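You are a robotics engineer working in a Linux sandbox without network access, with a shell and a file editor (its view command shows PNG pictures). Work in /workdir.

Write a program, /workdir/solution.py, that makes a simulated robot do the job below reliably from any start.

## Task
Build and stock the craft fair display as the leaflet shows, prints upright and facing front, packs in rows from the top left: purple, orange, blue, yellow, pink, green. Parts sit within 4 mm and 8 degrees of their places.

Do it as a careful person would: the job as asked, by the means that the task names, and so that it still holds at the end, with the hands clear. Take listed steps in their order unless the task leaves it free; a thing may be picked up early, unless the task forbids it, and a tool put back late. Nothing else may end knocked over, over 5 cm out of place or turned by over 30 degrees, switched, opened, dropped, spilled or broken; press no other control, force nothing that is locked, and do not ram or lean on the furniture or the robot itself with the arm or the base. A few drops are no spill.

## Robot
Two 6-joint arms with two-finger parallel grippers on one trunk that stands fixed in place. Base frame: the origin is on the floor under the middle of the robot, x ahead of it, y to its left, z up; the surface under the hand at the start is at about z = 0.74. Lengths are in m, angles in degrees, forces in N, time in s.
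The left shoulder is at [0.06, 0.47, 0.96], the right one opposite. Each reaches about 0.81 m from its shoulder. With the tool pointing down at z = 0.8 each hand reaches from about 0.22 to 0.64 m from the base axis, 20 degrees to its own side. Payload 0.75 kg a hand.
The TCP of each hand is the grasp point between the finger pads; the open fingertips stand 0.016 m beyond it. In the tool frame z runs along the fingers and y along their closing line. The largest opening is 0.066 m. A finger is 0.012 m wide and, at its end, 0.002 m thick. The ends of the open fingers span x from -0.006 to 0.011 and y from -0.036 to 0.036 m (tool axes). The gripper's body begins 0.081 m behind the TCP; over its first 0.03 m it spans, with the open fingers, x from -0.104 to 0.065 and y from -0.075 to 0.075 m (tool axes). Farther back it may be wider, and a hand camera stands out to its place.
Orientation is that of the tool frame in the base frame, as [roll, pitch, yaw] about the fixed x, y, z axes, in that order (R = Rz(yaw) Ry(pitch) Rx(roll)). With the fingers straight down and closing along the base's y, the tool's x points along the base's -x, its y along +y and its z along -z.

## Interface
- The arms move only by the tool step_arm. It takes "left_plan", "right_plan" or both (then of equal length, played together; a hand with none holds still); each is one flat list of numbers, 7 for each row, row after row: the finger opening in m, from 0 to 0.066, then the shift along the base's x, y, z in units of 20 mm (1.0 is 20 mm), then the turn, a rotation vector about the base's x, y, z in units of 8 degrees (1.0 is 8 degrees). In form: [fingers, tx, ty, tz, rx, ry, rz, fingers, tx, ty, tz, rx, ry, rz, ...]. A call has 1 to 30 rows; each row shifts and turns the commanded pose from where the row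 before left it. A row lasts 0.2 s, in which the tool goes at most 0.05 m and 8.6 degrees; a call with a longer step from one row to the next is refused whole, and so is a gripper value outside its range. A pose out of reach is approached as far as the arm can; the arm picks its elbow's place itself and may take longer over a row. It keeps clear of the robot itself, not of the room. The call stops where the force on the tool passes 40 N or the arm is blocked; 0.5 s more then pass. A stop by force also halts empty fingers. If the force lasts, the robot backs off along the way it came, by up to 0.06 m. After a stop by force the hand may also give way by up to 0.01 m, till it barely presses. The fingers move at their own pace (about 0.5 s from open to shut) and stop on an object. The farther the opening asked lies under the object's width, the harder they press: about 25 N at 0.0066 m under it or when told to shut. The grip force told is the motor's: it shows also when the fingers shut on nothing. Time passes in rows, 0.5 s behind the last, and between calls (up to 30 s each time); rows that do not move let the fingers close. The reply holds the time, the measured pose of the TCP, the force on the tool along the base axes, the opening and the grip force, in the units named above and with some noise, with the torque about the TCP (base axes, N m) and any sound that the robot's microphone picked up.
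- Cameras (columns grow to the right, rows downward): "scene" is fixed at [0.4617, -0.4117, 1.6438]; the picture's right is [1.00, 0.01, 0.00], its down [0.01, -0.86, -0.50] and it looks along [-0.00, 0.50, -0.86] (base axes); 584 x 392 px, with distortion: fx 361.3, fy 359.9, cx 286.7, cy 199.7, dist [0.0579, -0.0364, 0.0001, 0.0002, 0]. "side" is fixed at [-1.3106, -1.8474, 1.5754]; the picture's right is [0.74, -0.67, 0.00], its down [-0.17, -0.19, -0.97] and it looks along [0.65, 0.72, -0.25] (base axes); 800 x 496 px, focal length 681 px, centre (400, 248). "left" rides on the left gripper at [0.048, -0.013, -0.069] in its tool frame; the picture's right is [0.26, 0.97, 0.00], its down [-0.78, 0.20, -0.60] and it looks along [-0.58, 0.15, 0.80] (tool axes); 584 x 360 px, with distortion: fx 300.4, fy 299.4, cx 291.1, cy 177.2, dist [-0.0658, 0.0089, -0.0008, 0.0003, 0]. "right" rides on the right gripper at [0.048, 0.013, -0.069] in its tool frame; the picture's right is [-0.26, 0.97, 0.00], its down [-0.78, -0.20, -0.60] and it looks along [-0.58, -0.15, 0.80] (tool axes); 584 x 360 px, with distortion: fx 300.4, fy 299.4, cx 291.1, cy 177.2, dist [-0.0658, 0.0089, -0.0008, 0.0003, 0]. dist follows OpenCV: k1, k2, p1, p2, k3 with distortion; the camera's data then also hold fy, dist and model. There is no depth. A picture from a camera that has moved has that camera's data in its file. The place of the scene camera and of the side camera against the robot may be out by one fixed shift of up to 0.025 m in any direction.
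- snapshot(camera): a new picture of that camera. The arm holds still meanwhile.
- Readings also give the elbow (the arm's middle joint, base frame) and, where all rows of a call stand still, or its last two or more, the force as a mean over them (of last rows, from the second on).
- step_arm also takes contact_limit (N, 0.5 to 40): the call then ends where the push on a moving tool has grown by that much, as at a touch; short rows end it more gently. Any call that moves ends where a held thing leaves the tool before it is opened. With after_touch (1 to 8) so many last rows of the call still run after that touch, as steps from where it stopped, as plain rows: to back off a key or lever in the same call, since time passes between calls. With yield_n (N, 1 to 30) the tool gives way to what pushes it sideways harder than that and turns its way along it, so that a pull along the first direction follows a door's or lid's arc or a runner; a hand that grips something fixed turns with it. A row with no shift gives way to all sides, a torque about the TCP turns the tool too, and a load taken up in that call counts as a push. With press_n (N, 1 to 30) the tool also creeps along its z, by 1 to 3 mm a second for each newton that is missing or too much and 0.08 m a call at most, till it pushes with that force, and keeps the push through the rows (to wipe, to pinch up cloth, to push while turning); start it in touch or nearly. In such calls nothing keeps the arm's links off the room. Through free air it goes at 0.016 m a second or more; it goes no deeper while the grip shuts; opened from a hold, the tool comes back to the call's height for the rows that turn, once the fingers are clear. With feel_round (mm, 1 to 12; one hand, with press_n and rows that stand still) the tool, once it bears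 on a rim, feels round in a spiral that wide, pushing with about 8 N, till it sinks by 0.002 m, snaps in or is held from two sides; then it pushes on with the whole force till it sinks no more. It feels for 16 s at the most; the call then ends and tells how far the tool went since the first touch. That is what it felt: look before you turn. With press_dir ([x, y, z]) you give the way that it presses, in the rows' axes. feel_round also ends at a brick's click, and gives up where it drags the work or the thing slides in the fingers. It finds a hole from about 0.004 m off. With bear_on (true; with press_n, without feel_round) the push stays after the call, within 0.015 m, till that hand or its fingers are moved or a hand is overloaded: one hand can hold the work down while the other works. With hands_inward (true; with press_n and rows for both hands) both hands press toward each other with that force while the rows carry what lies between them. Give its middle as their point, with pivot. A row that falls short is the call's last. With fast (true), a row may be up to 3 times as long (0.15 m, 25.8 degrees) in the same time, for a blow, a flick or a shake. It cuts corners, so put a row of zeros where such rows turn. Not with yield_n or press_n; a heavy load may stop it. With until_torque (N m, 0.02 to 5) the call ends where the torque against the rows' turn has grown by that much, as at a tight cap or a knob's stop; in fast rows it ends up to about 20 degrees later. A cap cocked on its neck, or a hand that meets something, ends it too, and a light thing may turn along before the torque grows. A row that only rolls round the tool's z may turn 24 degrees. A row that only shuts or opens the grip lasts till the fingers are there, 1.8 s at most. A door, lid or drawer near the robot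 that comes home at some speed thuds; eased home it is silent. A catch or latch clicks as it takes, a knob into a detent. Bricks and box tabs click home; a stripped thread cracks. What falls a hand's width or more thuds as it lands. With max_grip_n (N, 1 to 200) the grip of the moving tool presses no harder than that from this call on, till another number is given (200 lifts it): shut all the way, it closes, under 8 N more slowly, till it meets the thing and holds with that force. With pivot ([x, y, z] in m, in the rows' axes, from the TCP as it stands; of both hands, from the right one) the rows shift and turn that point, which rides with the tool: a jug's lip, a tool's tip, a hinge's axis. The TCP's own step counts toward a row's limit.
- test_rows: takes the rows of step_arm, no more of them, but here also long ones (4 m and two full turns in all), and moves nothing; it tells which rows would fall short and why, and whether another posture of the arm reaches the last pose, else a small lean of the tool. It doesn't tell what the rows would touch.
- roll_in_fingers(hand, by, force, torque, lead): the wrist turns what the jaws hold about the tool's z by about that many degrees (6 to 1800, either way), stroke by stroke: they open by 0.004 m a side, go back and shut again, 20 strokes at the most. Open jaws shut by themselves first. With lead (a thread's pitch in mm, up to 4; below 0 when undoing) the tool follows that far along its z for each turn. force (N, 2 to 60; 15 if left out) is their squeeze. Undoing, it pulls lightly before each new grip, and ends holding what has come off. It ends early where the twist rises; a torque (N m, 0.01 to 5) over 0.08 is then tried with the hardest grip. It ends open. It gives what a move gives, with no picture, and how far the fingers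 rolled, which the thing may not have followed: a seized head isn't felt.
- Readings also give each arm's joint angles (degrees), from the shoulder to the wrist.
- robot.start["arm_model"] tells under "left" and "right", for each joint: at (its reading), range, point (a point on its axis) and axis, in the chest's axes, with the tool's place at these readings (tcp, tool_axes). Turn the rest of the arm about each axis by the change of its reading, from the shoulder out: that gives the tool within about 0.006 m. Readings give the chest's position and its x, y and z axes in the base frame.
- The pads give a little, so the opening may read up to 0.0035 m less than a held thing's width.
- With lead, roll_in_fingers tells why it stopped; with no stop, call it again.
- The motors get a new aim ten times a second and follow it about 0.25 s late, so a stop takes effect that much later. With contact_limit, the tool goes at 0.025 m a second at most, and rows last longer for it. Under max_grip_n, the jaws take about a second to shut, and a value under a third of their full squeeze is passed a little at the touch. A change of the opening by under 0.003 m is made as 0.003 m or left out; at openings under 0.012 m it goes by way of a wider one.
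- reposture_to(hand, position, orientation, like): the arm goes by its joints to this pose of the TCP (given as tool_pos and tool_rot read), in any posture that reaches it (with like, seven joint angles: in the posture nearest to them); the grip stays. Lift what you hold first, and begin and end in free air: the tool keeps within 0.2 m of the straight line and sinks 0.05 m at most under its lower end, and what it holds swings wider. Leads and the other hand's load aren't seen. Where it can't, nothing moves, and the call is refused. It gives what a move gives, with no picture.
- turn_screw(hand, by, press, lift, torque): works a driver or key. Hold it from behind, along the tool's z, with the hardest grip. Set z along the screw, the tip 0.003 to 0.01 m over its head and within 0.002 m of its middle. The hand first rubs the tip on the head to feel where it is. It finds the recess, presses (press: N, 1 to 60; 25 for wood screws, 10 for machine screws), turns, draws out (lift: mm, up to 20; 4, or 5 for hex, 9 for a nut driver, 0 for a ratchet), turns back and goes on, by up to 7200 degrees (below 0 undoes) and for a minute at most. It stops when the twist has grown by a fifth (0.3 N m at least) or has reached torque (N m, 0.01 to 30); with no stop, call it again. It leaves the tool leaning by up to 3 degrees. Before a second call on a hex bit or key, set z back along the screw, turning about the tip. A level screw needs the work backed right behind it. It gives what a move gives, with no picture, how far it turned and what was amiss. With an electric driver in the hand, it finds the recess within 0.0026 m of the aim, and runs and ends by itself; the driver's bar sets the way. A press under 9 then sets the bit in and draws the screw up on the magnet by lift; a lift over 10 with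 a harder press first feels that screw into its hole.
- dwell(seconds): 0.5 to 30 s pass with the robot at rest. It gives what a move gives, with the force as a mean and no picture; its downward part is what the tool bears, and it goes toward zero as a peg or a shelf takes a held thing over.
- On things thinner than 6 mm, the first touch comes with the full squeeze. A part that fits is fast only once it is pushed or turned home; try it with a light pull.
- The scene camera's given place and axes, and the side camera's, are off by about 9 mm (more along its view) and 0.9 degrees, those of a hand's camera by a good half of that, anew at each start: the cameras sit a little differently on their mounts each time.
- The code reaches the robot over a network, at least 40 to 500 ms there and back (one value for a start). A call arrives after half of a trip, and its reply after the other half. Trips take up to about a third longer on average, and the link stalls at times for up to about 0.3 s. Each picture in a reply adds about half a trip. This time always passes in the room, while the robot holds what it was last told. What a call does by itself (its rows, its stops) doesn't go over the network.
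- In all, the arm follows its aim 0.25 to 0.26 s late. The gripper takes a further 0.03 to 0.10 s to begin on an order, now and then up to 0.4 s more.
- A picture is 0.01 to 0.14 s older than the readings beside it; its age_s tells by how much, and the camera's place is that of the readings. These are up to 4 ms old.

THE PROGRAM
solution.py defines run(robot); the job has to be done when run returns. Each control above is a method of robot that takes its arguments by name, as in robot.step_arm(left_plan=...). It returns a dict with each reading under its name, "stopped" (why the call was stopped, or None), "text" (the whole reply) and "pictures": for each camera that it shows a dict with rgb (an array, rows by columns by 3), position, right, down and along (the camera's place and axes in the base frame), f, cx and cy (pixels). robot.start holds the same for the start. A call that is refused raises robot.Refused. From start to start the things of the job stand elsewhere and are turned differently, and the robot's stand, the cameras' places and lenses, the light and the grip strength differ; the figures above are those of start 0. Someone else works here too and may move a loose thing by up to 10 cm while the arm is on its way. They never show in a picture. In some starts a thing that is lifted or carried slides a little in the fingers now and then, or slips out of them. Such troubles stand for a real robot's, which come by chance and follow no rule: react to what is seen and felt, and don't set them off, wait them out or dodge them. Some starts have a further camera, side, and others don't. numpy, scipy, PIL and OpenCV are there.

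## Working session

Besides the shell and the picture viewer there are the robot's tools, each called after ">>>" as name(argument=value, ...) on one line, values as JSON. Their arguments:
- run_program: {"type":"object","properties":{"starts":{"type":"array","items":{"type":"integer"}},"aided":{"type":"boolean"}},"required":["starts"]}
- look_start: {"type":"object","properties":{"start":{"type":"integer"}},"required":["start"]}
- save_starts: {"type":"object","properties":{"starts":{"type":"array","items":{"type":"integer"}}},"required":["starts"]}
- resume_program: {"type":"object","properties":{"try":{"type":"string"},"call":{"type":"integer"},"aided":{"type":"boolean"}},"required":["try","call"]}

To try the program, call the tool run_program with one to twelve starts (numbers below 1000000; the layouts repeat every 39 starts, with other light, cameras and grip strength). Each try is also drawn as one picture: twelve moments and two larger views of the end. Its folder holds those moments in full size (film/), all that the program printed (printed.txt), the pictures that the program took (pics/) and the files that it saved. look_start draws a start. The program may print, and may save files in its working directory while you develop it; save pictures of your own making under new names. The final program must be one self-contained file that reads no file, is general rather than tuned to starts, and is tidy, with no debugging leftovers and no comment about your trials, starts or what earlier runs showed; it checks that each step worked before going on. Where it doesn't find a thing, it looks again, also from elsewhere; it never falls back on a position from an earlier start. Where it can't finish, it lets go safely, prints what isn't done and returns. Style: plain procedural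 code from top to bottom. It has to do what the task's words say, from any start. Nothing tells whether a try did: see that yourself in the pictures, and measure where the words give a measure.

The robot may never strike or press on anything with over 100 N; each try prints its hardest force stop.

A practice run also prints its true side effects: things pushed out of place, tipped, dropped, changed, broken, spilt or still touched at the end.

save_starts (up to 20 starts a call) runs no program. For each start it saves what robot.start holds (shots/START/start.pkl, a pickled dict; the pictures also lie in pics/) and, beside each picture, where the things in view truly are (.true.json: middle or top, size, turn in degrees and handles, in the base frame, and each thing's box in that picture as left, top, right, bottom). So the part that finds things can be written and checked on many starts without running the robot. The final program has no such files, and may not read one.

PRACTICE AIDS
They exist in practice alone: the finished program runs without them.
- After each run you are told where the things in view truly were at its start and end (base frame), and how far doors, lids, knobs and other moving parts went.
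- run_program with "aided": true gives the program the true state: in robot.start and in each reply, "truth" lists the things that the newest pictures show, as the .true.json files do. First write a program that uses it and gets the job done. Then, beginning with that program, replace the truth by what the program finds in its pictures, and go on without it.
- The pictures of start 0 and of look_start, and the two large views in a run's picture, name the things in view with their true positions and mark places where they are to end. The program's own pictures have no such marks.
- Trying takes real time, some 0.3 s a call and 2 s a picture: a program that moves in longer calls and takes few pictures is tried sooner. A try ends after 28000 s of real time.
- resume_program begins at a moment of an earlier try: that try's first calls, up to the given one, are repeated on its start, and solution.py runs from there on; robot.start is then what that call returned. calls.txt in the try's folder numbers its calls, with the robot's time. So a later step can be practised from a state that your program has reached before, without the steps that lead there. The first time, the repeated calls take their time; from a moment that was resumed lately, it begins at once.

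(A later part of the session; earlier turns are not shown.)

```bash
cd /workdir && cat src/60_look.py src/50_arm.py
```

```text
# ---------------------------------------------------------------- looking

DOUBT = {'stored': [0.6, 0.6, 0.3, 1.5, 1.5, 0.8], 'placed': [1, 1, 0.8, 2, 2, 1], 'loose': [3, 3, 1.5, 2, 2, 2.5],
         'held': [4, 0.8, 4, 1.5, 4, 1.5]}
UNTRIED_WAYS = np.array([0, -6, -6, -6.0])


class Setback(Exception):
    """A step did not come off; the job looks afresh and tries again."""


def on_table(world):
    return [p for p in world.parts if p.state in ('stored', 'loose', 'placed')]


def finger_items(chain, width):
    return [item(finger_shape(k), chain + [node(frame(Y * k * width / 2))], 'finger') for k in (-1, 1)]


def table_items(world, chain=()):
    return ([item(shape, chain, name) for name, shape in world.fixtures.items()]
            + [item(p.kind.shape, [*chain, *p.chain], p.name) for p in on_table(world)])


def arm_items(world, looking=None):
    items = []
    for arm in world.arms:
        items += finger_items([arm.node], arm.width)
        items += [item(shape, [node(F)], 'arm') for shape, F in zip(link_shapes(), arm_frames(arm, arm.q))]
        if arm is not looking:
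            items.append(item(palm_shape(arm.side), [arm.node], 'arm'))
        if arm.part:
            items.append(item(arm.part.kind.shape, arm.part.chain, arm.part.name))
    return items


def frozen(view, items):
    """The view with its camera, and these items, held as they are now."""
    return Bag(rgb=view.rgb, lens=view.lens, chain=[node(chain_frame(view.chain))],
               arms=[item(it.shape, [node(chain_frame(it.chain))], 'arm') for it in items])


def known_names(world):
    return set(world.fixtures) | {p.name for p in world.parts if p.state in ('stored', 'placed')}


def doubt(n, sigma, level=False):
    """Give a node a fresh prior about where it is now; with level, sigma is along the board's axes."""
    axes = carry_over(frame(R=n.T[:3, :3])) if level else np.eye(6)
    n.T0, n.cov = n.T, axes @ np.diag(np.square(sigma)) @ axes.T


def share_found(m, names):
    """The share of the named things' visible edge that the pictures bear out, and how much of it is visible."""
    rows = np.isin(m.name, list(names)) & ~m.faint if m else np.zeros(0, bool)
    return (m.found[rows].mean() if rows.any() else 0), rows.sum()


def evidence(m, part):
    """How much more of the part's edge is borne out than would be by chance."""
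    return (m.found - np.where(m.faint, 0.35, 0.5))[m.name == part.name].sum() if m else -np.inf


def sees(m, part, least=0.6):
    share, amount = share_found(m, [part.name])
    return share > least and amount >= 12


def refutes(m, part):
    share, amount = share_found(m, [part.name])
    return share < (0.45 if part.state == 'loose' else 0.35) and amount >= 25


def hand_view(world, arm):
    picture = world.robot.snapshot(camera=arm.name)['pictures'][arm.name]
    camera = read_camera(picture)
    arm.stated_mounts.append(to_six(inv(arm.reading) @ camera))
    take_pose(arm, camera @ inv(from_six(np.median(arm.stated_mounts, 0))))
    arm.plan = [arm.q]
    return make_view(picture, [arm.node, arm.mount])


def seek(views, part, tools, known, searches):
    """Search for the part near where it is thought to be, and farther off if it isn't plainly there.
    Each search has a reach, and an angle by which the part may have swivelled in the fingers."""
    free, best, first = [*tools, part.node], None, part.node.T
    for reach, swivel in searches:
        if swivel:
            part.node.T = part.node.T0 = spin(1, swivel) @ first
        m = fit(views, free, known | {part.name}, int(40 + 160 * reach), 3, tools, reach)
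        if best is None or evidence(m, part) > evidence(best[0], part) + 3 * reach + 12 * bool(swivel):
            best = m, [(n.T, n.T0) for n in free]
        for n, poses in zip(free, best[1]):
            n.T, n.T0 = poses
        if sees(best[0], part, 0.86 if reach < 1 else 0.75 if reach < 2 and not swivel else 0.65):
            break
    return best[0]


def tell_way(views, part, tools, known):
    """Try the ways round in which the part looks nearly the same, and keep the one that this look
    and the earlier ones bear out best."""
    last, free = part.chain[-1], [*tools, part.node]
    first, trials, worths = [(n.T, n.T0) for n in [last, *free]], [], []
    for way in [np.eye(4), *part.kind.lookalikes]:
        for n, poses in zip([last, *free], first):
            n.T, n.T0 = poses
        last.T, last.T0 = last.T @ way, last.T0 @ way
        worths.append(evidence(fit(views, free, known | {part.name}, 0), part))
        trials.append([(n.T, n.T0) for n in [last, *free]])
    part.ways = 0.7 * part.ways + np.maximum(np.array(worths) - max(worths), -40)
    best = part.ways.argmax()
    part.ways = np.roll(part.ways - part.ways.max(), -best)
    for n, poses in zip([last, *free], trials[best]):
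        n.T, n.T0 = poses


def look(world, arms, parts=(), tries=30, touching=()):
    """Take a picture with each arm, and fit these arms and the parts to it, the first part most thoroughly.
    Gives the measurement, or None if the pictures don't show what is known to be there."""
    views = [hand_view(world, arm) for arm in arms]
    for view, arm in zip(views, arms):
        view.items = table_items(world) + arm_items(world, arm)
    everything = [*parts, *(p for p in on_table(world) if all(p is not q for q in parts))]
    before = [p.node.T for p in everything]
    for p in everything:
        doubt(p.node, DOUBT[p.state], level=p.state != 'held')
    carriers = [arm for arm in world.arms if any(arm is a for a in arms) or any(arm.part is p for p in parts)]
    for arm in carriers:
        doubt_tool(arm)
        if any(arm is a for a in touching):
            arm.node.cov = arm.node.cov + np.diag(np.square(spread(0.8, 0.3)))
    tools, known = [arm.node for arm in carriers], known_names(world) - {p.name for p in parts}
    fit(views, tools, known, tries, 2)
    for p in parts[1:]:
        seek(views, p, tools, known, [(0.8, 0)])
    for p in parts[:1]:
        swivels = [(1, a * k) for a in (20, 40, 60, 80) for k in (-1, 1) if p.state == 'held']
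        m = seek(views, p, tools, known, [(0.25, 0), (1, 0), (0.4, 0), (2.5, 0), *swivels])
        if p.kind.lookalikes and sees(m, p, 0.55):
            tell_way(views, p, tools, known)
    m = fit(views, tools + [p.node for p in everything], known | {p.name for p in everything}, 0)
    share, amount = share_found(m, known)
    sound = m is not None and (share > 0.55 or amount < 40)
    for k, (p, T) in enumerate(zip(everything, before)):
        if k >= len(parts) or not sound or not sees(m, p, 0.55):
            p.node.T = T
    for arm in carriers:
        if not sound:
            arm.node.T = arm.node.T0
        elif all(arm is not a for a in touching):
            learn_errors(arm)
    if sound:
        m.views = [frozen(view, arm_items(world, arm)) for view, arm in zip(views, arms)]
    return m if sound else None


def calibrate_cameras(world):
    """Find how each hand's camera sits, from the outline of its fingers against the bright room."""
    views = {arm.name: [] for arm in world.arms}
    for k, (bend, opening) in enumerate([(45, 66), (45, 36), (25, 66), (60, 50), (30, 30), (70, 66)]):
        for arm in world.arms:
            set_opening(arm, opening)
            follow(arm, [arm.q, np.r_[PARKED[:4], bend, 25 * (k // 2)]])
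        play(world)
        sure = k > 0
        for arm in world.arms:
            view = hand_view(world, arm)
            view.chain, view.items = [arm.mount], finger_items([], arm.width)
            views[arm.name].append(view)
            if k > 0:
                arm.mount.T = arm.mount.T0
                m = fit(views[arm.name], [arm.mount], tries=200, rounds=4)
                sure &= m is not None and m.found.mean() > 0.5 and np.sqrt(np.diag(m.cov)[:3]).max() < 0.7
        if sure:
            return


# ---------------------------------------------------------------- finding the board and the loose parts

MAT_HEIGHT = 748
CELL, FIELD = 3.0, ((-260, 280), (-570, 570))


def cells(x, y, step):
    return np.stack(np.meshgrid(np.arange(*x, step), np.arange(*y, step), 0.0, indexing='ij'), -1)[:, :, 0]


def survey_view(view):
    """Note for each second pixel which known item it shows, and how far off that is."""
    h, w = view.rgb.shape[:2]
    pixels = np.stack(np.meshgrid(np.arange(0, w, 2), np.arange(0, h, 2)), -1)
    depth, which = cast(view, pixel_rays(view, pixels))
    view.depth = cv2.erode(np.minimum(depth, 1e4).astype(np.float32).reshape(pixels.shape[:2]), np.ones((3, 3)))
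    view.shows = np.array([it.name for it in view.items] + [''])[which].reshape(pixels.shape[:2])
    return view


def laid_out(view, points):
    """The colours at a grid of points, and which of them are in plain view."""
    local = put(inv(chain_frame(view.chain)), points)
    pixels = project(view, local).astype(np.float32)
    depth = cv2.remap(view.depth, pixels / 2, None, cv2.INTER_NEAREST)
    return colours_at(view, pixels), in_picture(view, pixels) & (local[..., 2] > 20) & (local[..., 2] < depth + 6)


def peaks(score, count, apart):
    """The rows and columns of the highest peaks of a map."""
    tops = np.argwhere(score >= cv2.dilate(score, np.ones((apart, apart))))
    return tops[np.argsort(-score[tuple(tops.T)])[:count]]


def scene_view(world, picture):
    """A picture of the scene camera, in the robot's frame."""
    for arm in world.arms:
        place_arm(arm, arm.shoulder)
    return frozen(make_view(picture, [node(read_camera(picture))]), arm_items(world))


def find_board(world, views):
    """Find the mat and the base in the scene camera's pictures, and tell the arms where they stand."""
    step, stated, total, count = 5, chain_frame(views[0].chain), 0, 1e-6
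    area, patch = cells((50, 900), (-650, 850), step) + MAT_HEIGHT * Z, cells((-250, 250), (-500, 500), step)
    for view in views:
        view.items = view.arms
        survey_view(view)
        colours, plain = laid_out(view, area)
        bright = colours.mean(2) / np.percentile(colours.mean(2)[plain], 75)
        total, count = total + (np.clip(bright, 0.3, 0.8) - 0.55) * plain, count + plain
    yaws, matches = np.arange(-12, 13, 3), []
    for yaw in yaws:
        local = patch @ turn(Z, yaw)
        off_mat, off_base = box_distance(world.fixtures['mat'], local - Z), box_distance(world.fixtures['base'], local + Z)
        pattern = np.where(off_mat > 0, 1.0 * (off_mat < 30), -0.5) + 1.5 * (off_base == 0)
        matches.append(cv2.matchTemplate((total / count).astype(np.float32), pattern.astype(np.float32), cv2.TM_CCORR))
    best = 0.5, None
    for i, j in peaks(np.max(matches, 0), 4, 9):
        yaw = yaws[np.array(matches)[:, i, j].argmax()]
        board = node(frame(area[i, j] - patch[0, 0], turn(Z, yaw)), [20, 20, 20, 0.8, 0.8, 2])
        for view in views:
            view.items = view.arms + table_items(world, [board])
        share = share_found(fit(views, [board], known_names(world), 300, 4), ['mat', 'base'])[0]
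        if share > best[0]:
            best = share, board.T
        if share > 0.75:
            break
    if best[1] is None:
        return False
    R = turn(Z, to_six(best[1])[5])
    board = frame((stated[:3, 3] - R @ put(inv(best[1]), stated[:3, 3])) * [1, 1, 0] + MAT_HEIGHT * Z, R)
    for arm in world.arms:
        place_arm(arm, inv(board) @ arm.shoulder)
    return True


def furnish(world, views):
    for view in views:
        view.items = table_items(world) + view.arms


def ground_under(world, points):
    """The height of the table, the mat or the base under the points."""
    over = [box_distance(world.fixtures[name], points * [1, 1, 0] + z * Z) == 0 for name, z in (('base', 1), ('mat', -1))]
    return np.select(over, [14, 0], -8)


def hue_and_strength(view, colours):
    """Hue in degrees and strength of colours, as they would be in white light."""
    white = np.median(view.rgb[::2, ::2][view.shows == 'table'], 0) if (view.shows == 'table').sum() > 200 else np.ones(3)
    hsv = cv2.cvtColor((colours / white * white.mean()).reshape(-1, 1, 3).astype(np.float32), cv2.COLOR_RGB2HSV)
    hsv = hsv.reshape(colours.shape)
    return hsv[..., 0], hsv[..., 1] * np.clip((hsv[..., 2] - 50) / 40, 0, 1)


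def likeness(view, colours, hue):
    found, strength = hue_and_strength(view, colours)
    return np.exp(-(((found - hue + 180) % 360 - 180) / 22) ** 2) * np.clip(strength / 0.3, 0, 1) ** 2


def colour_votes(views, part):
    """How much of each of the packs' colours the part shows."""
    votes = np.full(len(PACK_HUES), 0.1)
    for view in views:
        colours = view.rgb[::2, ::2][view.shows == part.name]
        if len(colours):
            votes += [likeness(view, colours, hue).sum() for hue in PACK_HUES.values()]
    return votes / votes.sum()


def outline_guesses(world, views, kind, rest, count):
    """Poses at which the pictures show an outline like that of the part's top, when it lies turned by rest."""
    low = put(rest, np.vstack(kind.shape.solids))[:, 2].min()
    rest = raised(rest, -low)
    rest[:2, 3] -= put(rest, kind.shape.centre)[:2]
    points, along = put(rest, kind.shape.p), kind.shape.along @ rest[:3, :3].T
    top = (points[:, 2] > points[:, 2].max() - 0.5) & (np.abs(along[:, 2]) < 0.1)
    area = cells(*FIELD, CELL)
    area[..., 2] = ground_under(world, area)
    total, weight = 0, 1.0
    for view in views:
        colours, plain = laid_out(view, area + points[:, 2].max() * Z)
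        gx, gy = (cv2.Sobel(np.log(colours + 40), cv2.CV_32F, *d) / 4 for d in ((0, 1), (1, 0)))
        slope = ((gx + 1j * gy) ** 2).mean(2)
        plain = cv2.erode(plain.astype(np.uint8), np.ones((3, 3)))
        total, weight = total + plain * slope / (np.abs(slope) + 0.1 ** 2), weight + plain
    field = cv2.GaussianBlur(np.dstack([(total / weight).real, (total / weight).imag]).astype(np.float32), (0, 0), 0.8)
    half, yaws, matches = int(kind.shape.radius / CELL) + 2, np.arange(0, 360, 2.0), []
    field = cv2.copyMakeBorder(field, *[half] * 4, cv2.BORDER_CONSTANT)
    for R in turn(Z, yaws):
        across = -((along[top] @ R.T) @ [1, 1j, 0]) ** 2
        pattern = np.zeros((2 * half + 1, 2 * half + 1, 2), np.float32)
        np.add.at(pattern, tuple(np.round((points[top] @ R.T)[:, :2] / CELL + half).astype(int).T), np.c_[across.real, across.imag])
        matches.append(cv2.matchTemplate(field, pattern, cv2.TM_CCORR))
    best, way = np.max(matches, 0), np.argmax(matches, 0)
    return [frame(area[i, j], turn(Z, yaws[way[i, j]])) @ rest for i, j in peaks(best, count, 7)]


def spray_guesses(world, views, kind, rest, count):
    """Poses at which the pictures show purple where the spray's collar and cap would be."""
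    rest = raised(rest, -put(rest, corners((-17, 17), (-17, 17), (0, 58)))[:, 2].min())
    rest[:2, 3] -= put(rest, 84 * Z)[:2]
    area = cells(*FIELD, CELL)
    area[..., 2] = ground_under(world, area)
    total, weight = 0, 2.0
    for view, height in itertools.product(views, (70, 76, 92)):
        points = area + put(rest, height * Z)
        colours, plain = laid_out(view, points)
        pixels = project(view, put(inv(chain_frame(view.chain)), points)).astype(np.float32)
        bare = cv2.remap(np.isin(view.shows, [*world.fixtures, '']).astype(np.uint8), pixels / 2, None, cv2.INTER_NEAREST)
        total, weight = total + likeness(view, colours, PACK_HUES['purple']) * plain * bare, weight + plain * bare
    score = cv2.GaussianBlur((total / weight).astype(np.float32), (0, 0), 2.5)
    return [frame(area[i, j], R) @ rest for i, j in peaks(score, count, 9) if score[i, j] > 0.08
            for R in turn(Z, np.arange(0, 360, 22.5))]


def try_pose(world, views, part, pose, state='loose'):
    """Fit the part to the views from a guess. Gives the evidence for it, whether that suffices, and the pose."""
    set_down(part, pose, state)
    half = part.kind.shape.half
    doubt(part.node, np.r_[4, 4, 4, np.clip(230 / np.sqrt(half @ half - half ** 2), 2, 12)] if state == 'loose' else DOUBT[state])
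    furnish(world, views)
    m = fit(views, [part.node], {part.name}, 40)
    part.state, part.ways = 'missing', UNTRIED_WAYS
    return evidence(m, part), sees(m, part, 0.65) and evidence(m, part) > 12, part.node.T, state


def stands_free(world, part, pose):
    """Whether the part could lie at this pose without going through anything else."""
    points, middle = put(raised(pose, 5), part.kind.cloud.bundles), put(pose, part.kind.shape.centre)
    return (all(distance_to(shape, put(inv(T), points)).min() > -2.5 for shape, T in standing(world, part))
            and all(length(put(pose_of(p), p.kind.shape.centre) - middle) > 12 for p in on_table(world) if p.kind is part.kind))


def find_parts(world, views, jobs):
    """Search the views for the missing parts."""
    for sort, kind in world.kinds.items():
        missing = [p for p in world.parts if p.sort == sort and p.state == 'missing']
        for part in list(missing):
            places = [job for job in jobs if job.sort == sort and not job.part] + [part.home] * bool(part.home)
            for place in places if part.home else ():
                _, enough, pose, state = try_pose(world, views, part, place.goal, place.state)
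                if enough and stands_free(world, part, pose):
                    set_down(part, pose, state)
                    missing = [p for p in missing if p is not part]
                    break
        for rests in kind.rests:
            if not missing:
                break
            furnish(world, views)
            for view in views:
                survey_view(view)
            search, count = (spray_guesses, 2) if sort == 'spray' else (outline_guesses, 3 + 2 * len(missing))
            guesses = [pose for rest in rests for pose in search(world, views, kind, rest, count)]
            found = [try_pose(world, views, missing[0], pose) for pose in guesses if stands_free(world, missing[0], pose)]
            for _, enough, pose, state in sorted(found, key=lambda f: -f[0]):
                if missing and enough and stands_free(world, missing[0], pose):
                    set_down(missing.pop(0), pose, state)

# ---------------------------------------------------------------- the arms: kinematics and their errors
# q is always as the motors read it. The pictures tell where the shoulder stands on the board,
# and how the true joints and the true tool differ from the readings.

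SHOULDER, ELBOW, FOREARM, WRIST_TO_TCP = np.array([60, -470, 960]), np.array([59.5, 0, 300]), 300, 199.8
JOINTS = [(2, 0 * Z), (1, 0 * Z), (1, ELBOW), (2, FOREARM * Z), (1, 0 * Z), (2, 0 * Z)]
LOW, HIGH = np.array([-170, -95, 22, -165, 13, -168]), np.array([170, 66, 165, 165, 120, 168])
MOUNTS = {'left': [47.82, -12.71, -69.54, -31.16, -23.97, 72.44], 'right': [47.92, 12.8, -69.62, -25.68, -33.36, 100.79]}
ERROR_SIZES = np.r_[18, 18, 5, 0.15, 0.15, 1.5, spread(1.2, 0.25), 1.5, 1, 1, 3, 2.5, 3, 0.01, 0.3, 0.3, 1, 1, 0.01]
UNMODELLED = np.diag(np.square(spread(0.35, 0.08)))


def links(side, q):
    """The frames of the six joints and of the tool, from the shoulder."""
    frames = [np.eye(4)]
    for j, (axis, step) in enumerate(JOINTS):
        frames.append(frames[-1] @ frame(step) @ spin(axis, q[..., j] * (side if axis == 2 else 1)))
    return frames[1:] + [frames[-1] @ frame(WRIST_TO_TCP * Z)]


def solve_joints(side, T):
    """Joints that bring the tool to T, from the shoulder; beyond its reach the arm is stretched."""
    wrist = T[..., :3, 3] - WRIST_TO_TCP * T[..., :3, 2]
    upper, crook = length(ELBOW), np.arctan2(ELBOW[0], ELBOW[2])
    bend = np.arccos(np.clip((length(wrist) ** 2 - upper ** 2 - FOREARM ** 2) / (2 * upper * FOREARM), -1, 1))
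    lift = (np.arctan2(length(wrist[..., :2]), wrist[..., 2]) - crook
            - np.arctan2(FOREARM * np.sin(bend), upper + FOREARM * np.cos(bend)))
    q1, q2, q3 = np.degrees([np.arctan2(wrist[..., 1], wrist[..., 0]), lift, bend + crook])
    M = spin(1, -q2 - q3) @ spin(2, -q1) @ T
    q4, q5, q6 = np.degrees([np.arctan2(M[..., 1, 2], M[..., 0, 2]), np.arccos(np.clip(M[..., 2, 2], -1, 1)),
                             np.arctan2(M[..., 2, 1], -M[..., 2, 0])])
    return np.stack([side * q1, q2, q3, side * q4, q5, side * q6], -1)


def leverage(side, q):
    """The lever of the hand's weight about each joint, in half metres."""
    frames = links(side, q)
    weight = put(frames[-1], -100 * Z)
    return np.stack([np.cross(F[..., :3, axis], F[..., :3, 3] - weight)[..., 2] * (side if axis == 2 else 1)
                     for F, (axis, _) in zip(frames, JOINTS)], -1) / 500


def error_model(arm, errors):
    """The errors are those of the shoulder's place, of the tool, of the joints' zeros, and the joints' sag."""
    return dict(side=arm.side, errors=errors, base=arm.first_base @ from_six(errors[:6]), tip=from_six(errors[6:12]),
                rest=np.zeros(6))


def joint_errors(arm, q):
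    return arm.errors[12:18] + arm.errors[18:] * leverage(arm.side, q) + arm.rest


def arm_frames(arm, q):
    """Where the upper arm, the forearm and the tool truly are on the board."""
    frames = links(arm.side, q + joint_errors(arm, q))
    return arm.base @ frames[1], arm.base @ frames[2], arm.base @ frames[-1] @ arm.tip


def tool_at(arm, q):
    return arm_frames(arm, q)[2]


def joints_for(arm, T):
    q = solve_joints(arm.side, inv(arm.base) @ T @ inv(arm.tip))
    return q - joint_errors(arm, q - arm.errors[12:18])


def take_pose(arm, T):
    """Take in a reading of the tool's pose in the robot's frame."""
    q = solve_joints(arm.side, inv(arm.shoulder) @ T)
    arm.q, arm.rest = q, arm.rest * np.exp(-length(q - arm.q) / 40)
    arm.node.T = tool_at(arm, q)


def place_arm(arm, base):
    """Begin to learn the arm's errors afresh, from a rough place of its shoulder."""
    arm.first_base, arm.fixes, arm.cov = base, [], np.diag(ERROR_SIZES ** 2)
    vars(arm).update(error_model(arm, np.zeros(24)))
    arm.node.T = tool_at(arm, arm.q)


def doubt_tool(arm):
    tools = np.array([tool_at(Bag(**error_model(arm, arm.errors + step)), arm.q) for step in 0.01 * np.eye(25, 24)])
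    J = to_six(inv(tools[24]) @ tools[:24]).T * 100
    arm.node.T0, arm.node.cov = arm.node.T, J @ arm.cov @ J.T + UNMODELLED


def learn_errors(arm):
    """Keep what a fit has found out about the tool's pose, and fit the arm's errors to all such findings."""
    n, prior = arm.node, np.linalg.inv(arm.node.cov)
    found = np.linalg.inv(np.linalg.inv(n.post) - 0.999 * prior)
    arm.fixes.append((arm.q, inv(n.T), found @ prior @ to_six(inv(n.T) @ n.T0),
                      np.linalg.inv(np.linalg.cholesky(found + UNMODELLED))))
    q, back, shift, weight = map(np.array, zip(*(arm.fixes[:8] + arm.fixes[8:][-60:])))

    def misfit(errors):
        miss = np.einsum('kij,kj->ki', weight, to_six(back @ tool_at(Bag(**error_model(arm, errors)), q)) + shift)
        return np.r_[(miss / (1 + length(miss)[:, None] ** 2 / 25) ** 0.25).ravel(), errors / ERROR_SIZES]

    result = least_squares(misfit, arm.errors, x_scale=ERROR_SIZES, ftol=1e-2, max_nfev=20)
    vars(arm).update(error_model(arm, result.x), cov=np.linalg.inv(result.jac.T @ result.jac))
    arm.rest = joints_for(arm, n.T) - arm.q


def read_tool(reply, name):
    R = Rotation.from_euler('xyz', reply[name + '_tool_rot'], degrees=True).as_matrix()
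    return frame(np.array(reply[name + '_tool_pos']) * 1000, R)


def nearest_turn(columns):
    U, _, V = np.linalg.svd(np.column_stack(columns))
    return U @ V


def read_camera(picture):
    return frame(np.array(picture['position']) * 1000, nearest_turn([picture[k] for k in ('right', 'down', 'along')]))


def make_arm(start, name, side):
    shoulder, model = frame(SHOULDER * [1, side, 1]), start['arm_model'][name]
    tool = frame(np.array(model['tcp']) * 1000 + SHOULDER[2] * Z, nearest_turn(model['tool_axes']))
    q = solve_joints(side, inv(shoulder) @ tool)
    arm = Bag(name=name, side=side, shoulder=shoulder, node=node(tool), q=q, plan=[q], rows=[], part=None, grip_width=None,
              aim=tool, aim_known=False, bias=np.zeros(6), heading=np.zeros(6), opening=WIDE_OPEN,
              width=start[name + '_width'] * 1000, reading=tool, stated_mounts=[],
              mount=node(from_six(MOUNTS[name]), [3.5, 3.5, 7, 0.4, 0.4, 0.4]))
    place_arm(arm, shoulder)
    return arm


# ---------------------------------------------------------------- moving
# Rows are queued for each arm and then played together. A joint stays short of its aim by a slack that
# depends on the way it last went, by a droop under the hand's weight, and by a bias that is learned
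# from each stop in free air.

SLACK, LOADED_SLACK = np.array([0.13, 0.2, 0.35, 0.12, 0.22, 0.15]), np.array([0, 0.65, 0, 0, 0, 0])
DROOP = np.array([0, -1.25, -0.55, -0.5, -0.6, 0])


def aim_for(arm, q):
    lever = leverage(arm.side, q)
    lead = arm.bias + DROOP * lever + (SLACK + LOADED_SLACK * np.abs(lever)) * arm.heading
    return arm.shoulder @ links(arm.side, q + lead)[-1]


def add_rows(arm, path):
    for k, q in enumerate(path):
        ahead = path[min(k + 1, len(path) - 1)] - arm.plan[-1]
        arm.heading = np.where(np.abs(ahead) > 0.2 * SLACK + 0.1 * LOADED_SLACK, np.sign(ahead), arm.heading)
        aim = aim_for(arm, q)
        shift, swing = aim[:3, 3] - arm.aim[:3, 3], to_six(aim @ inv(arm.aim))[3:]
        n = int(max(length(shift) / 49, length(swing) / 8.5)) + 1
        arm.rows += [[arm.opening / 1000, *(shift / 20 / n), *(swing / 8 / n)]] * n
        arm.plan += [q] * n
        arm.aim = aim


def pause(arm, rows):
    arm.rows += [[arm.opening / 1000, 0, 0, 0, 0, 0, 0]] * rows
    arm.plan += arm.plan[-1:] * rows


def set_opening(arm, opening, rows=0):
    arm.opening = opening
    pause(arm, rows)


def glide(arm, T, step=12):
    """Queue a straight move of the tool, in rows of about step mm."""
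    start = tool_at(arm, arm.plan[-1])
    move = to_six(inv(start) @ T)
    n = int(max(length(move[:3]) / step, length(move[3:]) / 4)) + 1
    path = joints_for(arm, start @ from_six(np.outer(np.arange(1, n + 1) / n, move)))
    add_rows(arm, np.clip(path, LOW - [4, 4, 5, 5, 8, 5], HIGH + [4, 3, 5, 5, 4, 5]))


def play(world, touching=()):
    """Run the queued rows. The arms in touching may bear on something. Gives the reason of a stop, or None."""
    moving = [arm for arm in world.arms if arm.rows]
    count, stopped = max([len(arm.rows) + 1 for arm in moving], default=0), None
    for arm in moving:
        pause(arm, count - len(arm.rows))
    for first in range(0, count, 30):
        reply = world.robot.step_arm(**{arm.name + '_plan': [float(v) for row in arm.rows[first:first + 30] for v in row]
                                        for arm in moving})
        for arm in world.arms:
            arm.reading, arm.width = read_tool(reply, arm.name), reply[arm.name + '_width'] * 1000
            take_pose(arm, arm.reading)
        stopped = reply['stopped'] or ('out of reach' if 'out of reach' in reply['text'] else None)
        if stopped:
            break
    for arm in world.arms:
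        free = arm.rows and all(arm is not other for other in touching)
        if (arm.rows and stopped) or (free and not arm.aim_known):
            arm.heading = arm.heading * (not stopped)
            arm.aim, arm.aim_known = aim_for(arm, arm.q), not stopped
        elif free:
            arm.bias = np.clip(arm.bias + 0.7 * (arm.plan[-1] - arm.q), -6, 6)
        arm.plan, arm.rows = [arm.q], []
    return stopped


def line_up(world, arm, T, points, axes, allowed, tries=4):
    """Correct the tool till the points that ride on it are, along the axes, within allowed of where T has them."""
    for k in range(tries + 1):
        miss = (np.abs((put(arm.node.T, points) - put(T, points)) @ axes) / allowed).max()
        if miss < 1 + 0.25 * k or k == tries:
            return miss
        glide(arm, T, 6)
        play(world)
```

```bash
cd /workdir && cat src/30_kit.py src/40_fit.py
```

```text
# ---------------------------------------------------------------- the hand and the arm's links, as shapes

PAD = np.array([3.8, 0, 9.0])
WIDE_OPEN = 66


@lru_cache(None)
def finger_shape(side):
    """A finger at zero opening, in the tool's frame."""
    mirror = np.array([1, side, 1])
    a, b, c, d = np.array([(-1.24, .14, 16.2), (8.79, .14, 16.2), (8.79, 1.85, 16.2), (-1.24, 1.85, 16.2)]) * mirror
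    e, f, g, h = np.array([(-19.6, 5.1, -36), (18.96, 5.1, -36), (19.26, 24.3, -36), (-17, 24.3, -36)]) * mirror
    inner, outer, near, far = np.array([(0, -1, -.08), (0, 1, .33), (1, 0, .25), (-1, 0, .33)]) * mirror
    solids = [np.array([a, b, c, d, e, f, g, h]),
              np.vstack([[e, f, g, h], corners((-23, 27), (6, 27), (-48, -59)) * mirror]),
              corners((-19, 18), (7, 27), (-59, -75)) * mirror]
    edges = [edge(a, b, inner, Z), edge(a, e, inner, far), edge(c, g, near, outer), edge(b, f, inner, near)]
    return make_shape(solids, edges, DARK)


@lru_cache(None)
def palm_shape(side):
    wrist = [(x, y, z) for x, y in turn(Z, np.arange(8) * 45.0)[:, :2, 0] * 40 for z in (-138, -225)]
    mount = [(x, y, z) for y in (-24, 24) for x, z in [(-100, -99), (-62, -112), (-72, -138), (-112, -120)]]
    return make_shape([corners((-18, 20), (-74, 74), (-73, -102)), corners((-40, 20), (-17, 17), (-96, -140)),
                       corners((18, 66), (2 * side, 25 * side), (-68, -93)), np.array(mount),
                       corners((-75, -30), (-16, 16), (-114, -140)), np.array(wrist)], [], DARK)


@lru_cache(None)
def palm_skin(side):
    return skin(palm_shape(side).solids, 9)


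@lru_cache(None)
def hand_shape(side, opening):
    solids = [s + Y * k * opening / 2 for k in (-1, 1) for s in finger_shape(k).solids]
    shape = make_shape(solids + palm_shape(side).solids, [], DARK)
    shape.cloud = make_cloud(np.vstack([skin(solids, 5), palm_skin(side)]))
    return shape


@lru_cache(None)
def link_shapes():
    upper = make_shape([corners((-30, 30), (-40, 40), (0, 320)), corners((-30, 90), (-40, 40), (265, 335))], [], DARK)
    fore = make_shape([corners((-32, 32), (-36, 36), (-30, 325))], [], DARK)
    for shape in (upper, fore):
        shape.cloud = make_cloud(skin(shape.solids, 22))
    return upper, fore


# ---------------------------------------------------------------- the kit
# The board's frame lies on the mat under the middle of the base: x to the back, y to the left, z up.
# A part's frame lies at the middle of its lower end, with the board's axes when the part is in its place.

STEPS = [(-48, 26), (-10, 50), (28, 74)]
SIDE_SLOTS = [85, -85]
SIGN_SLOT, TAG_SLOT, POCKET = (60, 0, 128), (-48, 141, 2), (-42.5, -142.2, 2)
RACKS = [(15, -205, 3), (15, -253, 3)]
SIGN_HOLDER, TAG_HOLDER = (85, 310, 2), (-130, 130, 2)
PACK_HOLDERS = [(x, y, 2) for x in (-115, -20, 75) for y in (-315, -393)]
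SHELF_HEIGHT, NOTCH_DEPTH, PACK_DEPTH = 22, 5, 14
PACK_HUES = {'purple': 272, 'orange': 22, 'blue': 208, 'yellow': 48, 'pink': 335, 'green': 140}


def fixture_shapes():
    """What stands fast on the table, by name."""
    slots = [e for y in SIDE_SLOTS for e in slot_edges((-45.5, 45.5), around(y, 3.5), 14, 1.5)]
    slots += slot_edges(around(TAG_SLOT[0], 2), around(TAG_SLOT[1], 23.5), 14, 1.5)
    slots += slot_edges(around(POCKET[0], 18.2), around(POCKET[1], 18.2), 14, 1.5)
    mat = [(-190, 130), (-435, 435), (-8, -0.4)]
    shapes = {'table': make_shape([corners((-236, 500), (-565, 573), (-40, -8))], [], LIGHT),
              'mat': make_shape([corners(*mat)], [e for e in box_edges(*mat) if min(e[2], e[5]) > -4], DARK),
              'base': block((-76, 76), (-170, 170), (0, 14), LIGHT, slots)}
    holders = [(p, 72, 14, 13.8) for p in RACKS] + [(p, 11, 37, 13.8) for p in PACK_HOLDERS]
    holders += [(SIGN_HOLDER, 11, 117, 15.7), (TAG_HOLDER, 10.5, 29.5, 13.8)]
    for k, (p, x, y, top) in enumerate(holders):
        shapes[f'holder {k}'] = block(around(p[0], x), around(p[1], y), (0, top), LIGHT)
    return shapes


def room_shapes():
    """What stands round the mat and must not be touched: the wall, the chest, the basket, the leaflet and the shirts."""
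    slope = [(x, y, z) for y in (-600, 600) for x, z in [(238, -8), (238, 40), (385, 280), (385, 900), (600, 900), (600, -8)]]
    solids = [corners((-900, 600), (592, 700), (-100, 900)), corners((20, 600), (-1500, -570), (-700, 165)),
              corners((220, 430), (320, 570), (-8, 115)), np.array(slope, float)]
    return [make_shape([solid], [], LIGHT) for solid in solids]


def side_shape():
    outline = [(-70, 11), (-45, 11), (-45, 0), (45, 0), (45, 11), (71, 11), (71, 161), (64.5, 161), (62.5, 159),
               (62.5, 137), (57.5, 137), (57.5, 159), (55.5, 161), (49.2, 161)]
    pieces = [[(-45, 0), (45, 0), (45, 11), (-45, 11)], [(-70, 11), (71, 11), (71, 23), (-70, 23)],
              [(38.6, 71), (71, 71), (71, 137), (45.9, 137), (38.6, 85)],
              [(45.9, 137), (57.5, 137), (57.5, 161), (49.2, 161)], [(62.5, 137), (71, 137), (71, 161), (62.5, 161)]]
    for k, (x, z) in reversed(list(enumerate(STEPS))):
        z, front = z - 3, x - 24 if k else -70
        lip = [(x - 10.6, z), (x - 10.6, z + 8), (x - 12.6, z + 10), (front, z + 10)]
        outline += [(x + 10.6, z + 14), (x + 10.6, z)] + lip
        pieces.append(lip + [(front - 1.7 * (k > 0), z)])
        if k:
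            pieces.append([(x - 27.4, z - 24), (71, z - 24), (71, z), (x - 25.7, z), (x - 27.4, z - 10)])
    solids = [np.array([(x, y, z) for x, z in piece for y in (-3, 3)], float) for piece in pieces]
    return make_shape(solids, prism_edges(outline, 1, -3, 3), LIGHT)


def notched_bar(half, height, depth, tone, more=()):
    """A shelf or the sign: it spans both sides, with a notch for each."""
    notch = [(-5.6, 0), (-3.8, 1.8), (-3.8, depth), (3.8, depth), (3.8, 1.8), (5.6, 0)]
    outline = [(-110, 0)] + [(c + y, z) for c in (-85, 85) for y, z in notch] + [(110, 0), (110, height), (-110, height)]
    solids = [corners((-half, half), (-110, 110), (depth, height))]
    solids += [corners((-half, half), y, (0, depth)) for y in [(-110, -88.8), (-81.2, 81.2), (88.8, 110)]]
    return make_shape(solids, prism_edges(outline, 0, -half, half) + list(more), tone)


def spray_shape():
    """A square bottle with round corners, a collar, a cap, and a ring on its +x side."""
    def square(inset, z, count=24):
        return circle(7.5 - inset, z, count) + 9.3 * np.sign(circle(1, 0, count))

    rings = [[circle(1), square(1.8, 0), square(0, 1.4), square(0, 59.5), square(3, 61)],
             [circle(1, 66), circle(12, 66), circle(12, 79.5), circle(10.6, 79.5)],
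             [circle(10.6, 80.5), circle(10.6, 100.8), circle(9.4, 102), circle(1, 102)],
             put(frame((22, 0, 77)) @ spin(1, -np.arange(0, 361, 22.5)), circle(1.05, 0, 8) + 9 * X)]
    edges = [e for row in rings for e in round_edges(row)]
    edges += [edge(a, b, a + b - 132 * Z, a + b - 132 * Z, Z, rule=4, runs_on=9)
              for a, b in zip(circle(12, 66), np.roll(circle(12, 66), 1, 0))]
    solids = [np.vstack(row) for row in [(square(0, 0.5, 8), square(0, 59.5, 8), circle(9, 65, 8)),
                                         (circle(12, 66, 12), circle(12, 79.5, 12)), (circle(10.6, 79.5, 12), circle(10.6, 101.5, 12))]]
    shape = make_shape(solids, edges, MIXED)
    shape.bulk = make_shape(solids + [corners((11, 32.2), (-1.5, 1.5), (66.5, 87.5))], [], MIXED)
    return shape


def grid(x, y, z):
    return corners(*(np.atleast_1d(v) for v in (x, y, z)))


def make_kind(shape, pinches, seat, gates, rests, turns=(0,), lookalikes=()):
    """pinches: for each way of taking it, the closing axis, the width, the points and a surcharge.
    seat: the points that go into its slot; gates: the heights over its place at which it may catch on a rim;
    rests: the ways in which it can lie on the table, in groups, the likelier first; turns: its equal ways round;
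    lookalikes: the other ways round in which it has nearly the same outline."""
    bulk = getattr(shape, 'bulk', shape)
    frames, widths, costs = [], [], []
    for axis, width, points, surcharge in pinches:
        reference = Z if abs(axis[2]) < 0.5 else X
        ways = turn(axis, np.arange(0, 360, 15.0)) @ reference
        for y in (axis, -axis):
            R = np.stack([np.cross(y, ways), np.broadcast_to(y, ways.shape), ways], -1)
            frames.append((frame(points[:, None], R) @ frame(-PAD)).reshape(-1, 4, 4))
            widths += [width] * len(frames[-1])
            costs += [surcharge] * len(frames[-1])
    frames, widths = np.concatenate(frames), np.array(widths)
    room = np.full(len(frames), 8.0)
    for side, back in itertools.product((-1, 1), (0, 20)):
        close_in(room, make_cloud(palm_skin(side)), drawn_back(frames, back), [(bulk, np.eye(4))])
    for width, back in itertools.product(np.unique(widths), (0, 12, 24)):
        spare = np.where(widths == width, 2.0, -1)
        close_in(spare, hand_shape(1, opening_for(width)).cloud, drawn_back(frames, back), [(bulk, np.eye(4))])
        room[(widths == width) & (spare < 2)] = 0
    keep = room >= 8
    return Bag(shape=shape, bulk=bulk, cloud=make_cloud(skin(bulk.solids, 6)), seat=np.array(seat, float),
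               gates=gates, depth=gates[0], rests=rests, turns=turns, lookalikes=list(lookalikes),
               grips=Bag(T=frames[keep], width=widths[keep], cost=np.array(costs)[keep]))


def opening_for(width):
    return int(min(width + 12, WIDE_OPEN))


def part_kinds():
    def band(x, y, low, high):
        return print_edges(x, np.array([(-y, low), (-y, high), (y, high), (y, low)]), 0)

    side = side_shape()
    panel = print_edges(-2, circle(7.7, 0, 16) + np.sign(circle(1, 0, 16)) * [15.4, 5, 0] + 30.15 * Y, 3)
    discs = [e for y in (-19.1, -6.35, 6.35, 19.1) for e in print_edges(-2, circle(4.8, 0, 12) + [y, 9.5, 0], 0.7)]
    faces = grid(np.arange(-62, 70, 12.0), 0, np.r_[19, 30:160:12.0])
    faces = faces[(distance_to(side, faces[:, None] + turn(Y, np.arange(8) * 45.0) @ X * 6.5) < 1e-3).all(1)]
    round_grips = [(axis, 21, grid(0, 0, 93), 2) for axis in turn(Z, np.arange(0, 180, 15.0)) @ X]
    slots = [e for y in (-40, 40) for e in slot_edges((-2.8, 2.8), around(y, 31), SHELF_HEIGHT, 1.5)]
    span, notches = np.r_[-100, -75:76:12.5, 100], [(0, -85, 0), (0, 85, 0)]
    flat, upright = [spin(1, 90), spin(1, -90)], [np.eye(4)]
    return {
        'side': make_kind(side, [(Y, 6, faces, 0)], [(-45, 0, 0), (45, 0, 0)], [11], [[spin(0, 90), spin(0, -90)]]),
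        'shelf': make_kind(notched_bar(10, SHELF_HEIGHT, NOTCH_DEPTH, LIGHT, slots),
                           [(X, 20, grid(0, span, (11, 15)), 0), (Z, 22, grid((-3, 3), (-100, -75, 0, 75, 100), 11), 1)],
                           notches, [10, NOTCH_DEPTH], [[spin(1, a) for a in (0, 90, 180)]], (0, 180),
                           frame(Z * SHELF_HEIGHT / 2) @ spin(1, [90, 180, 270]) @ frame(-Z * SHELF_HEIGHT / 2)),
        'sign': make_kind(notched_bar(2, 64, 12, DARK), [(X, 4, grid(0, span, (10, 40, 54)), 0)], notches, [36, 12], [flat]),
        'pack': make_kind(block((-2, 2), (-29.8, 29.8), (0, 62), MIXED, band(-2, 29, 47.7, 60.8) + panel + discs),
                          [(X, 4, grid(0, (-21, -10, 0, 10, 21), (9, 30, 42, 53)), 0),
                           (Y, 60, grid(0, 0, (22, 30, 38, 46, 54)), 1)], [(0, -30, 0), (0, 30, 0)], [PACK_DEPTH], [flat]),
        'tag': make_kind(block((-1.5, 1.5), (-22.5, 22.5), (0, 60), LIGHT, band(-1.5, 21.7, 53.6, 59)),
                         [(X, 3, grid(0, (-13, 0, 13), (9, 30, 40, 51)), 0),
                          (Y, 45, grid(0, 0, (30, 40, 50)), 3)], [(0, -22, 0), (0, 22, 0)], [12], [flat]),
        'spray': make_kind(spray_shape(), [(axis, 34, grid(0, 0, (14, 26, 38, 50)), 0) for axis in (X, Y)] + round_grips,
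                           corners((-14, 14), (-14, 14), (0,)), [12], [upright, [spin(1, -90), spin(0, 90), spin(0, -90)]],
                           lookalikes=spin(2, [90, 180, 270])),
    }

# ---------------------------------------------------------------- fitting shapes to pictures
# A node is a frame with a Gaussian prior. A view has a chain of nodes that leads to its camera,
# and items: shapes, each with the chain of nodes that leads to it.

EDGE_NOISE, SHAPE_ERROR = 1.2, 0.22


def node(T, sigma=None, cov=None):
    if sigma is not None:
        cov = np.diag(np.square(np.asarray(sigma, float)))
    return Bag(T=T.copy(), T0=T.copy(), cov=cov, post=cov)


def spread(mm, degrees):
    return [mm] * 3 + [degrees] * 3


def chain_frame(chain):
    T = np.eye(4)
    for n in chain:
        T = T @ n.T
    return T


def item(shape, chain, name=''):
    return Bag(shape=shape, chain=list(chain), name=name)


def make_view(picture, chain):
    lens = (picture['f'], picture.get('fy', picture['f']), picture['cx'], picture['cy'],
            np.array(picture.get('dist', np.zeros(5)), float))
    return Bag(rgb=np.asarray(picture['rgb'], np.float32), lens=lens, chain=list(chain), items=[])


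def project(view, points):
    """Pixels of points that are given in the camera's frame."""
    fx, fy, cx, cy, (k1, k2, p1, p2, k3) = view.lens
    x, y = (points[..., i] / np.maximum(points[..., 2], 1.0) for i in (0, 1))
    r2 = np.minimum(x * x + y * y, 2.0)
    k = 1 + r2 * (k1 + r2 * (k2 + r2 * k3))
    return np.stack([fx * (x * k + 2 * p1 * x * y + p2 * (r2 + 2 * x * x)) + cx,
                     fy * (y * k + p1 * (r2 + 2 * y * y) + 2 * p2 * x * y) + cy], -1)


def pixel_rays(view, pixels):
    fx, fy, cx, cy, dist = view.lens
    K = np.array([[fx, 0, cx], [0, fy, cy], [0, 0, 1]])
    xy = cv2.undistortPoints(np.asarray(pixels, float).reshape(-1, 1, 2), K, dist).reshape(-1, 2)
    return np.c_[xy, np.ones(len(xy))]


def in_picture(view, pixels, margin=3):
    h, w = view.rgb.shape[:2]
    return ((pixels >= margin) & (pixels <= np.array([w, h]) - 1 - margin)).all(-1)


def colours_at(view, pixels):
    pixels = pixels.astype(np.float32)
    return cv2.remap(view.rgb, pixels[..., 0], pixels[..., 1], cv2.INTER_LINEAR, borderMode=cv2.BORDER_REPLICATE)


def cast(view, rays, skip=()):
    """The first item that each ray of the camera meets: its t and its number (-1 for none)."""
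    camera = chain_frame(view.chain)
    first, which = np.full(len(rays), np.inf), np.full(len(rays), -1)
    for k, it in enumerate(view.items):
        if it.name not in skip:
            T = inv(chain_frame(it.chain)) @ camera
            t = ray_hits(it.shape, T[:3, 3], rays @ T[:3, :3].T)
            which[t < first] = k
            first = np.minimum(first, t)
    return first, which


def edge_samples(view, chosen, step):
    """Points on the visible edges of the chosen items, about step pixels apart, in the camera's frame."""
    to_camera = inv(chain_frame(view.chain))
    rows = []
    for k in chosen:
        s, T = view.items[k].shape, to_camera @ chain_frame(view.items[k].chain)
        sight = unit(inv(T)[:3, 3] - s.p)
        f1, f2 = (sight * s.n1).sum(1), (sight * s.n2).sum(1)
        seen = np.choose(s.rule.astype(int),
                         [np.maximum(f1, f2) > 0.03, f1 > 0.03, (f1 > 0.03) & (f2 < 0), f1 * f2 < 0, f1 > 0.28])
        p = put(T, s.p)
        i = np.flatnonzero(seen & (p[:, 2] > 15) & in_picture(view, project(view, p)))
        along = s.along[i] @ T[:3, :3].T
        run = project(view, p[i] + along * 0.05) - project(view, p[i] - along * 0.05)
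        scale = length(run) * 10
        keep = (np.diff(np.floor(np.cumsum(scale * SPACING) / step), prepend=0) > 0) & (s.end[i] * scale > 1.5)
        i, run = i[keep], unit(run[keep])
        rows.append(np.c_[p[i], put(T, s.p[i] + s.lift[i]), s.dark[i] @ T[:3, :3].T, run[:, 1], -run[:, 0],
                          np.full(len(i), k), i, (f1[i] > 0) & (f2[i] > 0) & (s.rule[i] < 4)])
    rows = np.vstack(rows)
    p, probe, dark, normal = rows[:, :3], rows[:, 3:6], rows[:, 6:9], rows[:, 9:11]
    own = rows[:, 11].astype(int)
    aside = np.c_[normal, np.zeros(len(p))] * probe[:, 2:] * 2.5 / view.lens[0]
    t, which = cast(view, np.vstack([probe, p + aside, p - aside]))
    t, which = t.reshape(3, -1), which.reshape(3, -1)
    covered = (t[1:] < 0.97) & (which[1:] != own)
    keep = (t[0] > 0.999) & ~covered.any(0)
    tones = np.array([it.shape.tone for it in view.items] + [MIXED])[which]
    polarity = np.where(tones[1] * tones[2] < 0, tones[1], 0)
    towards_dark = ((project(view, p + 0.1 * dark) - project(view, p)) * normal).sum(1)
    polarity = np.where(np.abs(dark).sum(1) > 0, -np.sign(towards_dark), polarity)
    return Bag(p=p[keep], normal=normal[keep], item=own[keep], sample=rows[keep, 12].astype(int),
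               faint=((rows[:, 13] > 0) | (tones[1] + tones[2] == 2 * DARK))[keep],
               polarity=polarity[keep], pixel=project(view, p[keep]))


def edge_candidates(view, s, reach, count):
    """The strongest steps in colour within reach across each sample: their offsets in pixels, and their weights."""
    offsets = np.arange(-int(np.max(reach)) - 1.5, int(np.max(reach)) + 1.6, 0.5)
    line = s.pixel[:, None] + offsets[:, None] * s.normal[:, None]
    run = np.c_[-s.normal[:, 1], s.normal[:, 0]][:, None]
    strips = [colours_at(view, line + k * run) for k in (-2, -1, 0, 1, 2)]
    profile = sum(strips) / 5
    rise = profile[:, 3:] - profile[:, :-3]
    size = np.sqrt((rise ** 2).mean(2))
    slant = np.sqrt(((strips[3] + strips[4] - strips[0] - strips[1]) ** 2).mean(2))[:, 1:-2] / 4
    before, middle, after = size[:, :-2], size[:, 1:-1], size[:, 2:]
    contrast = middle / (4 + 0.035 * profile[:, 2:-3].mean(2))
    weight = np.clip(contrast - 0.6, 0, None) ** 2
    weight = weight / (weight + 2) / (1 + (slant[:, 1:-1] / (0.45 * middle + 1)) ** 4)
    weight *= (middle >= before) & (middle > after) & in_picture(view, line[:, 2:-3], 2)
    weight *= np.where(rise[:, 1:-1].sum(2) * s.polarity[:, None] < 0, 0.03, 1)
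    weight *= 0.4 + 0.6 * middle / (cv2.dilate(middle, np.ones((1, 13))) + 1e-6)
    weight *= np.abs(offsets[2:-3] + 0.25) <= np.reshape(reach, (-1, 1))
    fine = 0.25 * (before - after) / np.minimum(before - 2 * middle + after, -1e-6)
    best = np.argsort(-weight, 1)[:, :count]
    where = offsets[2:-3] + 0.25 + np.clip(fine, -0.25, 0.25)
    return np.take_along_axis(where, best, 1), np.take_along_axis(weight, best, 1)


def edge_pull(view, s):
    """How far each sample moves along its normal, in pixels, for each mm along the camera's axes."""
    nudge = 0.05 * np.eye(3)[:, None]
    return ((project(view, s.p + nudge) - project(view, s.p - nudge)) * s.normal).sum(2).T * 10


def edge_jacobian(view, s, free):
    """How far each sample moves along its normal, in pixels, for each motion of each free node."""
    pull = edge_pull(view, s)
    to_camera = inv(chain_frame(view.chain))
    J = np.zeros((len(s.p), 6 * len(free)))
    chains = [(view.chain, np.ones(len(s.p), bool), -1)]
    chains += [(view.items[k].chain, s.item == k, 1) for k in np.unique(s.item)]
    for chain, rows, sign in chains:
        T = to_camera
        for n in chain:
            T = T @ n.T
            for j in [j for j, f in enumerate(free) if f is n]:
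                J[rows, 6 * j:6 * j + 3] += sign * pull[rows] @ T[:3, :3]
                lever = np.cross(s.p[rows] - T[:3, 3], pull[rows])
                J[rows, 6 * j + 3:6 * j + 6] += sign * np.radians(lever @ T[:3, :3])
    return J


def moves_with(view, it, free):
    return any(any(n is f for n in it.chain) != any(n is f for n in view.chain) for f in free)


def measure(views, free, names, cov, step, most):
    """Look for the edges of the named items (all, without names) as far as cov lets them stray."""
    parts = []
    for v, view in enumerate(views):
        chosen = [k for k, it in enumerate(view.items)
                  if len(it.shape.p) and (names is None or it.name in names) and moves_with(view, it, free)]
        s = edge_samples(view, chosen, step) if chosen else None
        if s is None or not len(s.p):
            continue
        J = edge_jacobian(view, s, free)
        stray = np.sqrt(((J @ cov) * J).sum(1))
        play = SHAPE_ERROR * view.lens[0] / s.p[:, 2]
        where, weight = edge_candidates(view, s, np.clip(3 * stray + 2.5 + 2 * play, 3, 70), most)
        parts.append((J, where, weight, stray, play, np.array([view.items[k].name for k in s.item]), s.faint,
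                      np.full(len(J), v), s.pixel, s.normal, s.sample))
    if not parts:
        return None
    fields = ('J', 'where', 'weight', 'stray', 'play', 'name', 'faint', 'view', 'pixel', 'normal', 'sample')
    return Bag(**{f: np.concatenate(column) for f, column in zip(fields, zip(*parts))})


def settle(m, starts, mean, info, widths):
    """Pull each start toward the edge candidates, ever more narrowly. Gives the results and their scores."""
    d, J = starts.copy(), m.J
    outer = (J[:, :, None] * J[:, None, :]).reshape(len(J), -1) if len(d) > 1 else None
    for width in widths:
        width = np.hypot(np.reshape(width, (-1, 1)), m.play).astype(np.float32)
        miss = (m.where[None] - (d @ J.T)[:, :, None]).astype(np.float32)
        like = m.weight * np.exp(-0.5 * (miss / width[..., None]) ** 2)
        total = like.sum(2) + 0.12
        trust = np.where(m.faint, 0.5, 1) / np.maximum(EDGE_NOISE, 2 * width) ** 2
        w, pull = like.sum(2) / total * trust, (like * miss).sum(2) / total * trust
        A = info + ((w @ outer).reshape(len(d), *info.shape) if len(d) > 1 else ((J.T * w) @ J)[None])
        d = d + np.linalg.solve(A, (pull @ J + (mean - d) @ info)[..., None])[..., 0]
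    score = np.log(total / 0.12).sum(1) - 1.5 * (((d - mean) @ info) * (d - mean)).sum(1)
    return d, score, A, like.sum(2)


def fit(views, free, names=None, tries=40, rounds=3, settled=(), reach=1):
    """Move the free nodes until the items' edges lie on the edges in the pictures. With tries, reach times
    their priors is searched first, but for the settled nodes. Gives the last measurement, or None."""
    size = 6 * len(free)
    prior = np.zeros((size, size))
    for j, n in enumerate(free):
        prior[6 * j:6 * j + 6, 6 * j:6 * j + 6] = n.cov
    info, rng, m = np.linalg.inv(prior), np.random.default_rng(0), None
    searched = reach * np.repeat([all(n is not other for other in settled) for n in free], 6)
    for k in range(rounds):
        mean = np.concatenate([to_six(inv(n.T) @ n.T0) for n in free])
        wide = k == 0 and tries > 0
        m = measure(views, free, names, prior * np.outer(searched, searched) * wide, 7 if wide else 4, 5 if wide else 2)
        if m is None:
            return None
        if wide:
            starts = rng.standard_normal((tries, size)) @ np.linalg.cholesky(prior).T * searched
            starts[0] = 0
            top = np.clip(np.sqrt((m.stray ** 2).sum() / (1 + (m.stray > 0).sum())) * 0.35, 1.5, 8)
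            d, score, A, like = settle(m, starts, mean, info, np.geomspace(np.resize([top, top, 0.5 * top + 0.4], tries), 0.8, 10))
        else:
            d, score, A, like = settle(m, np.zeros((1, size)), mean, info,
                                       [1.5, 1.2, 1, 0.8, 0.6] if k < rounds - 1 else [0.8, 0.6, 0.45, 0.45, 0.45])
        best = np.argmax(score)
        m.cov, m.score, m.found = np.linalg.inv(A[best]), score[best], like[best] > 0.1
        for j, n in enumerate(free):
            n.T = n.T @ from_six(d[best, 6 * j:6 * j + 6])
            n.post = m.cov[6 * j:6 * j + 6, 6 * j:6 * j + 6]
    return m
```

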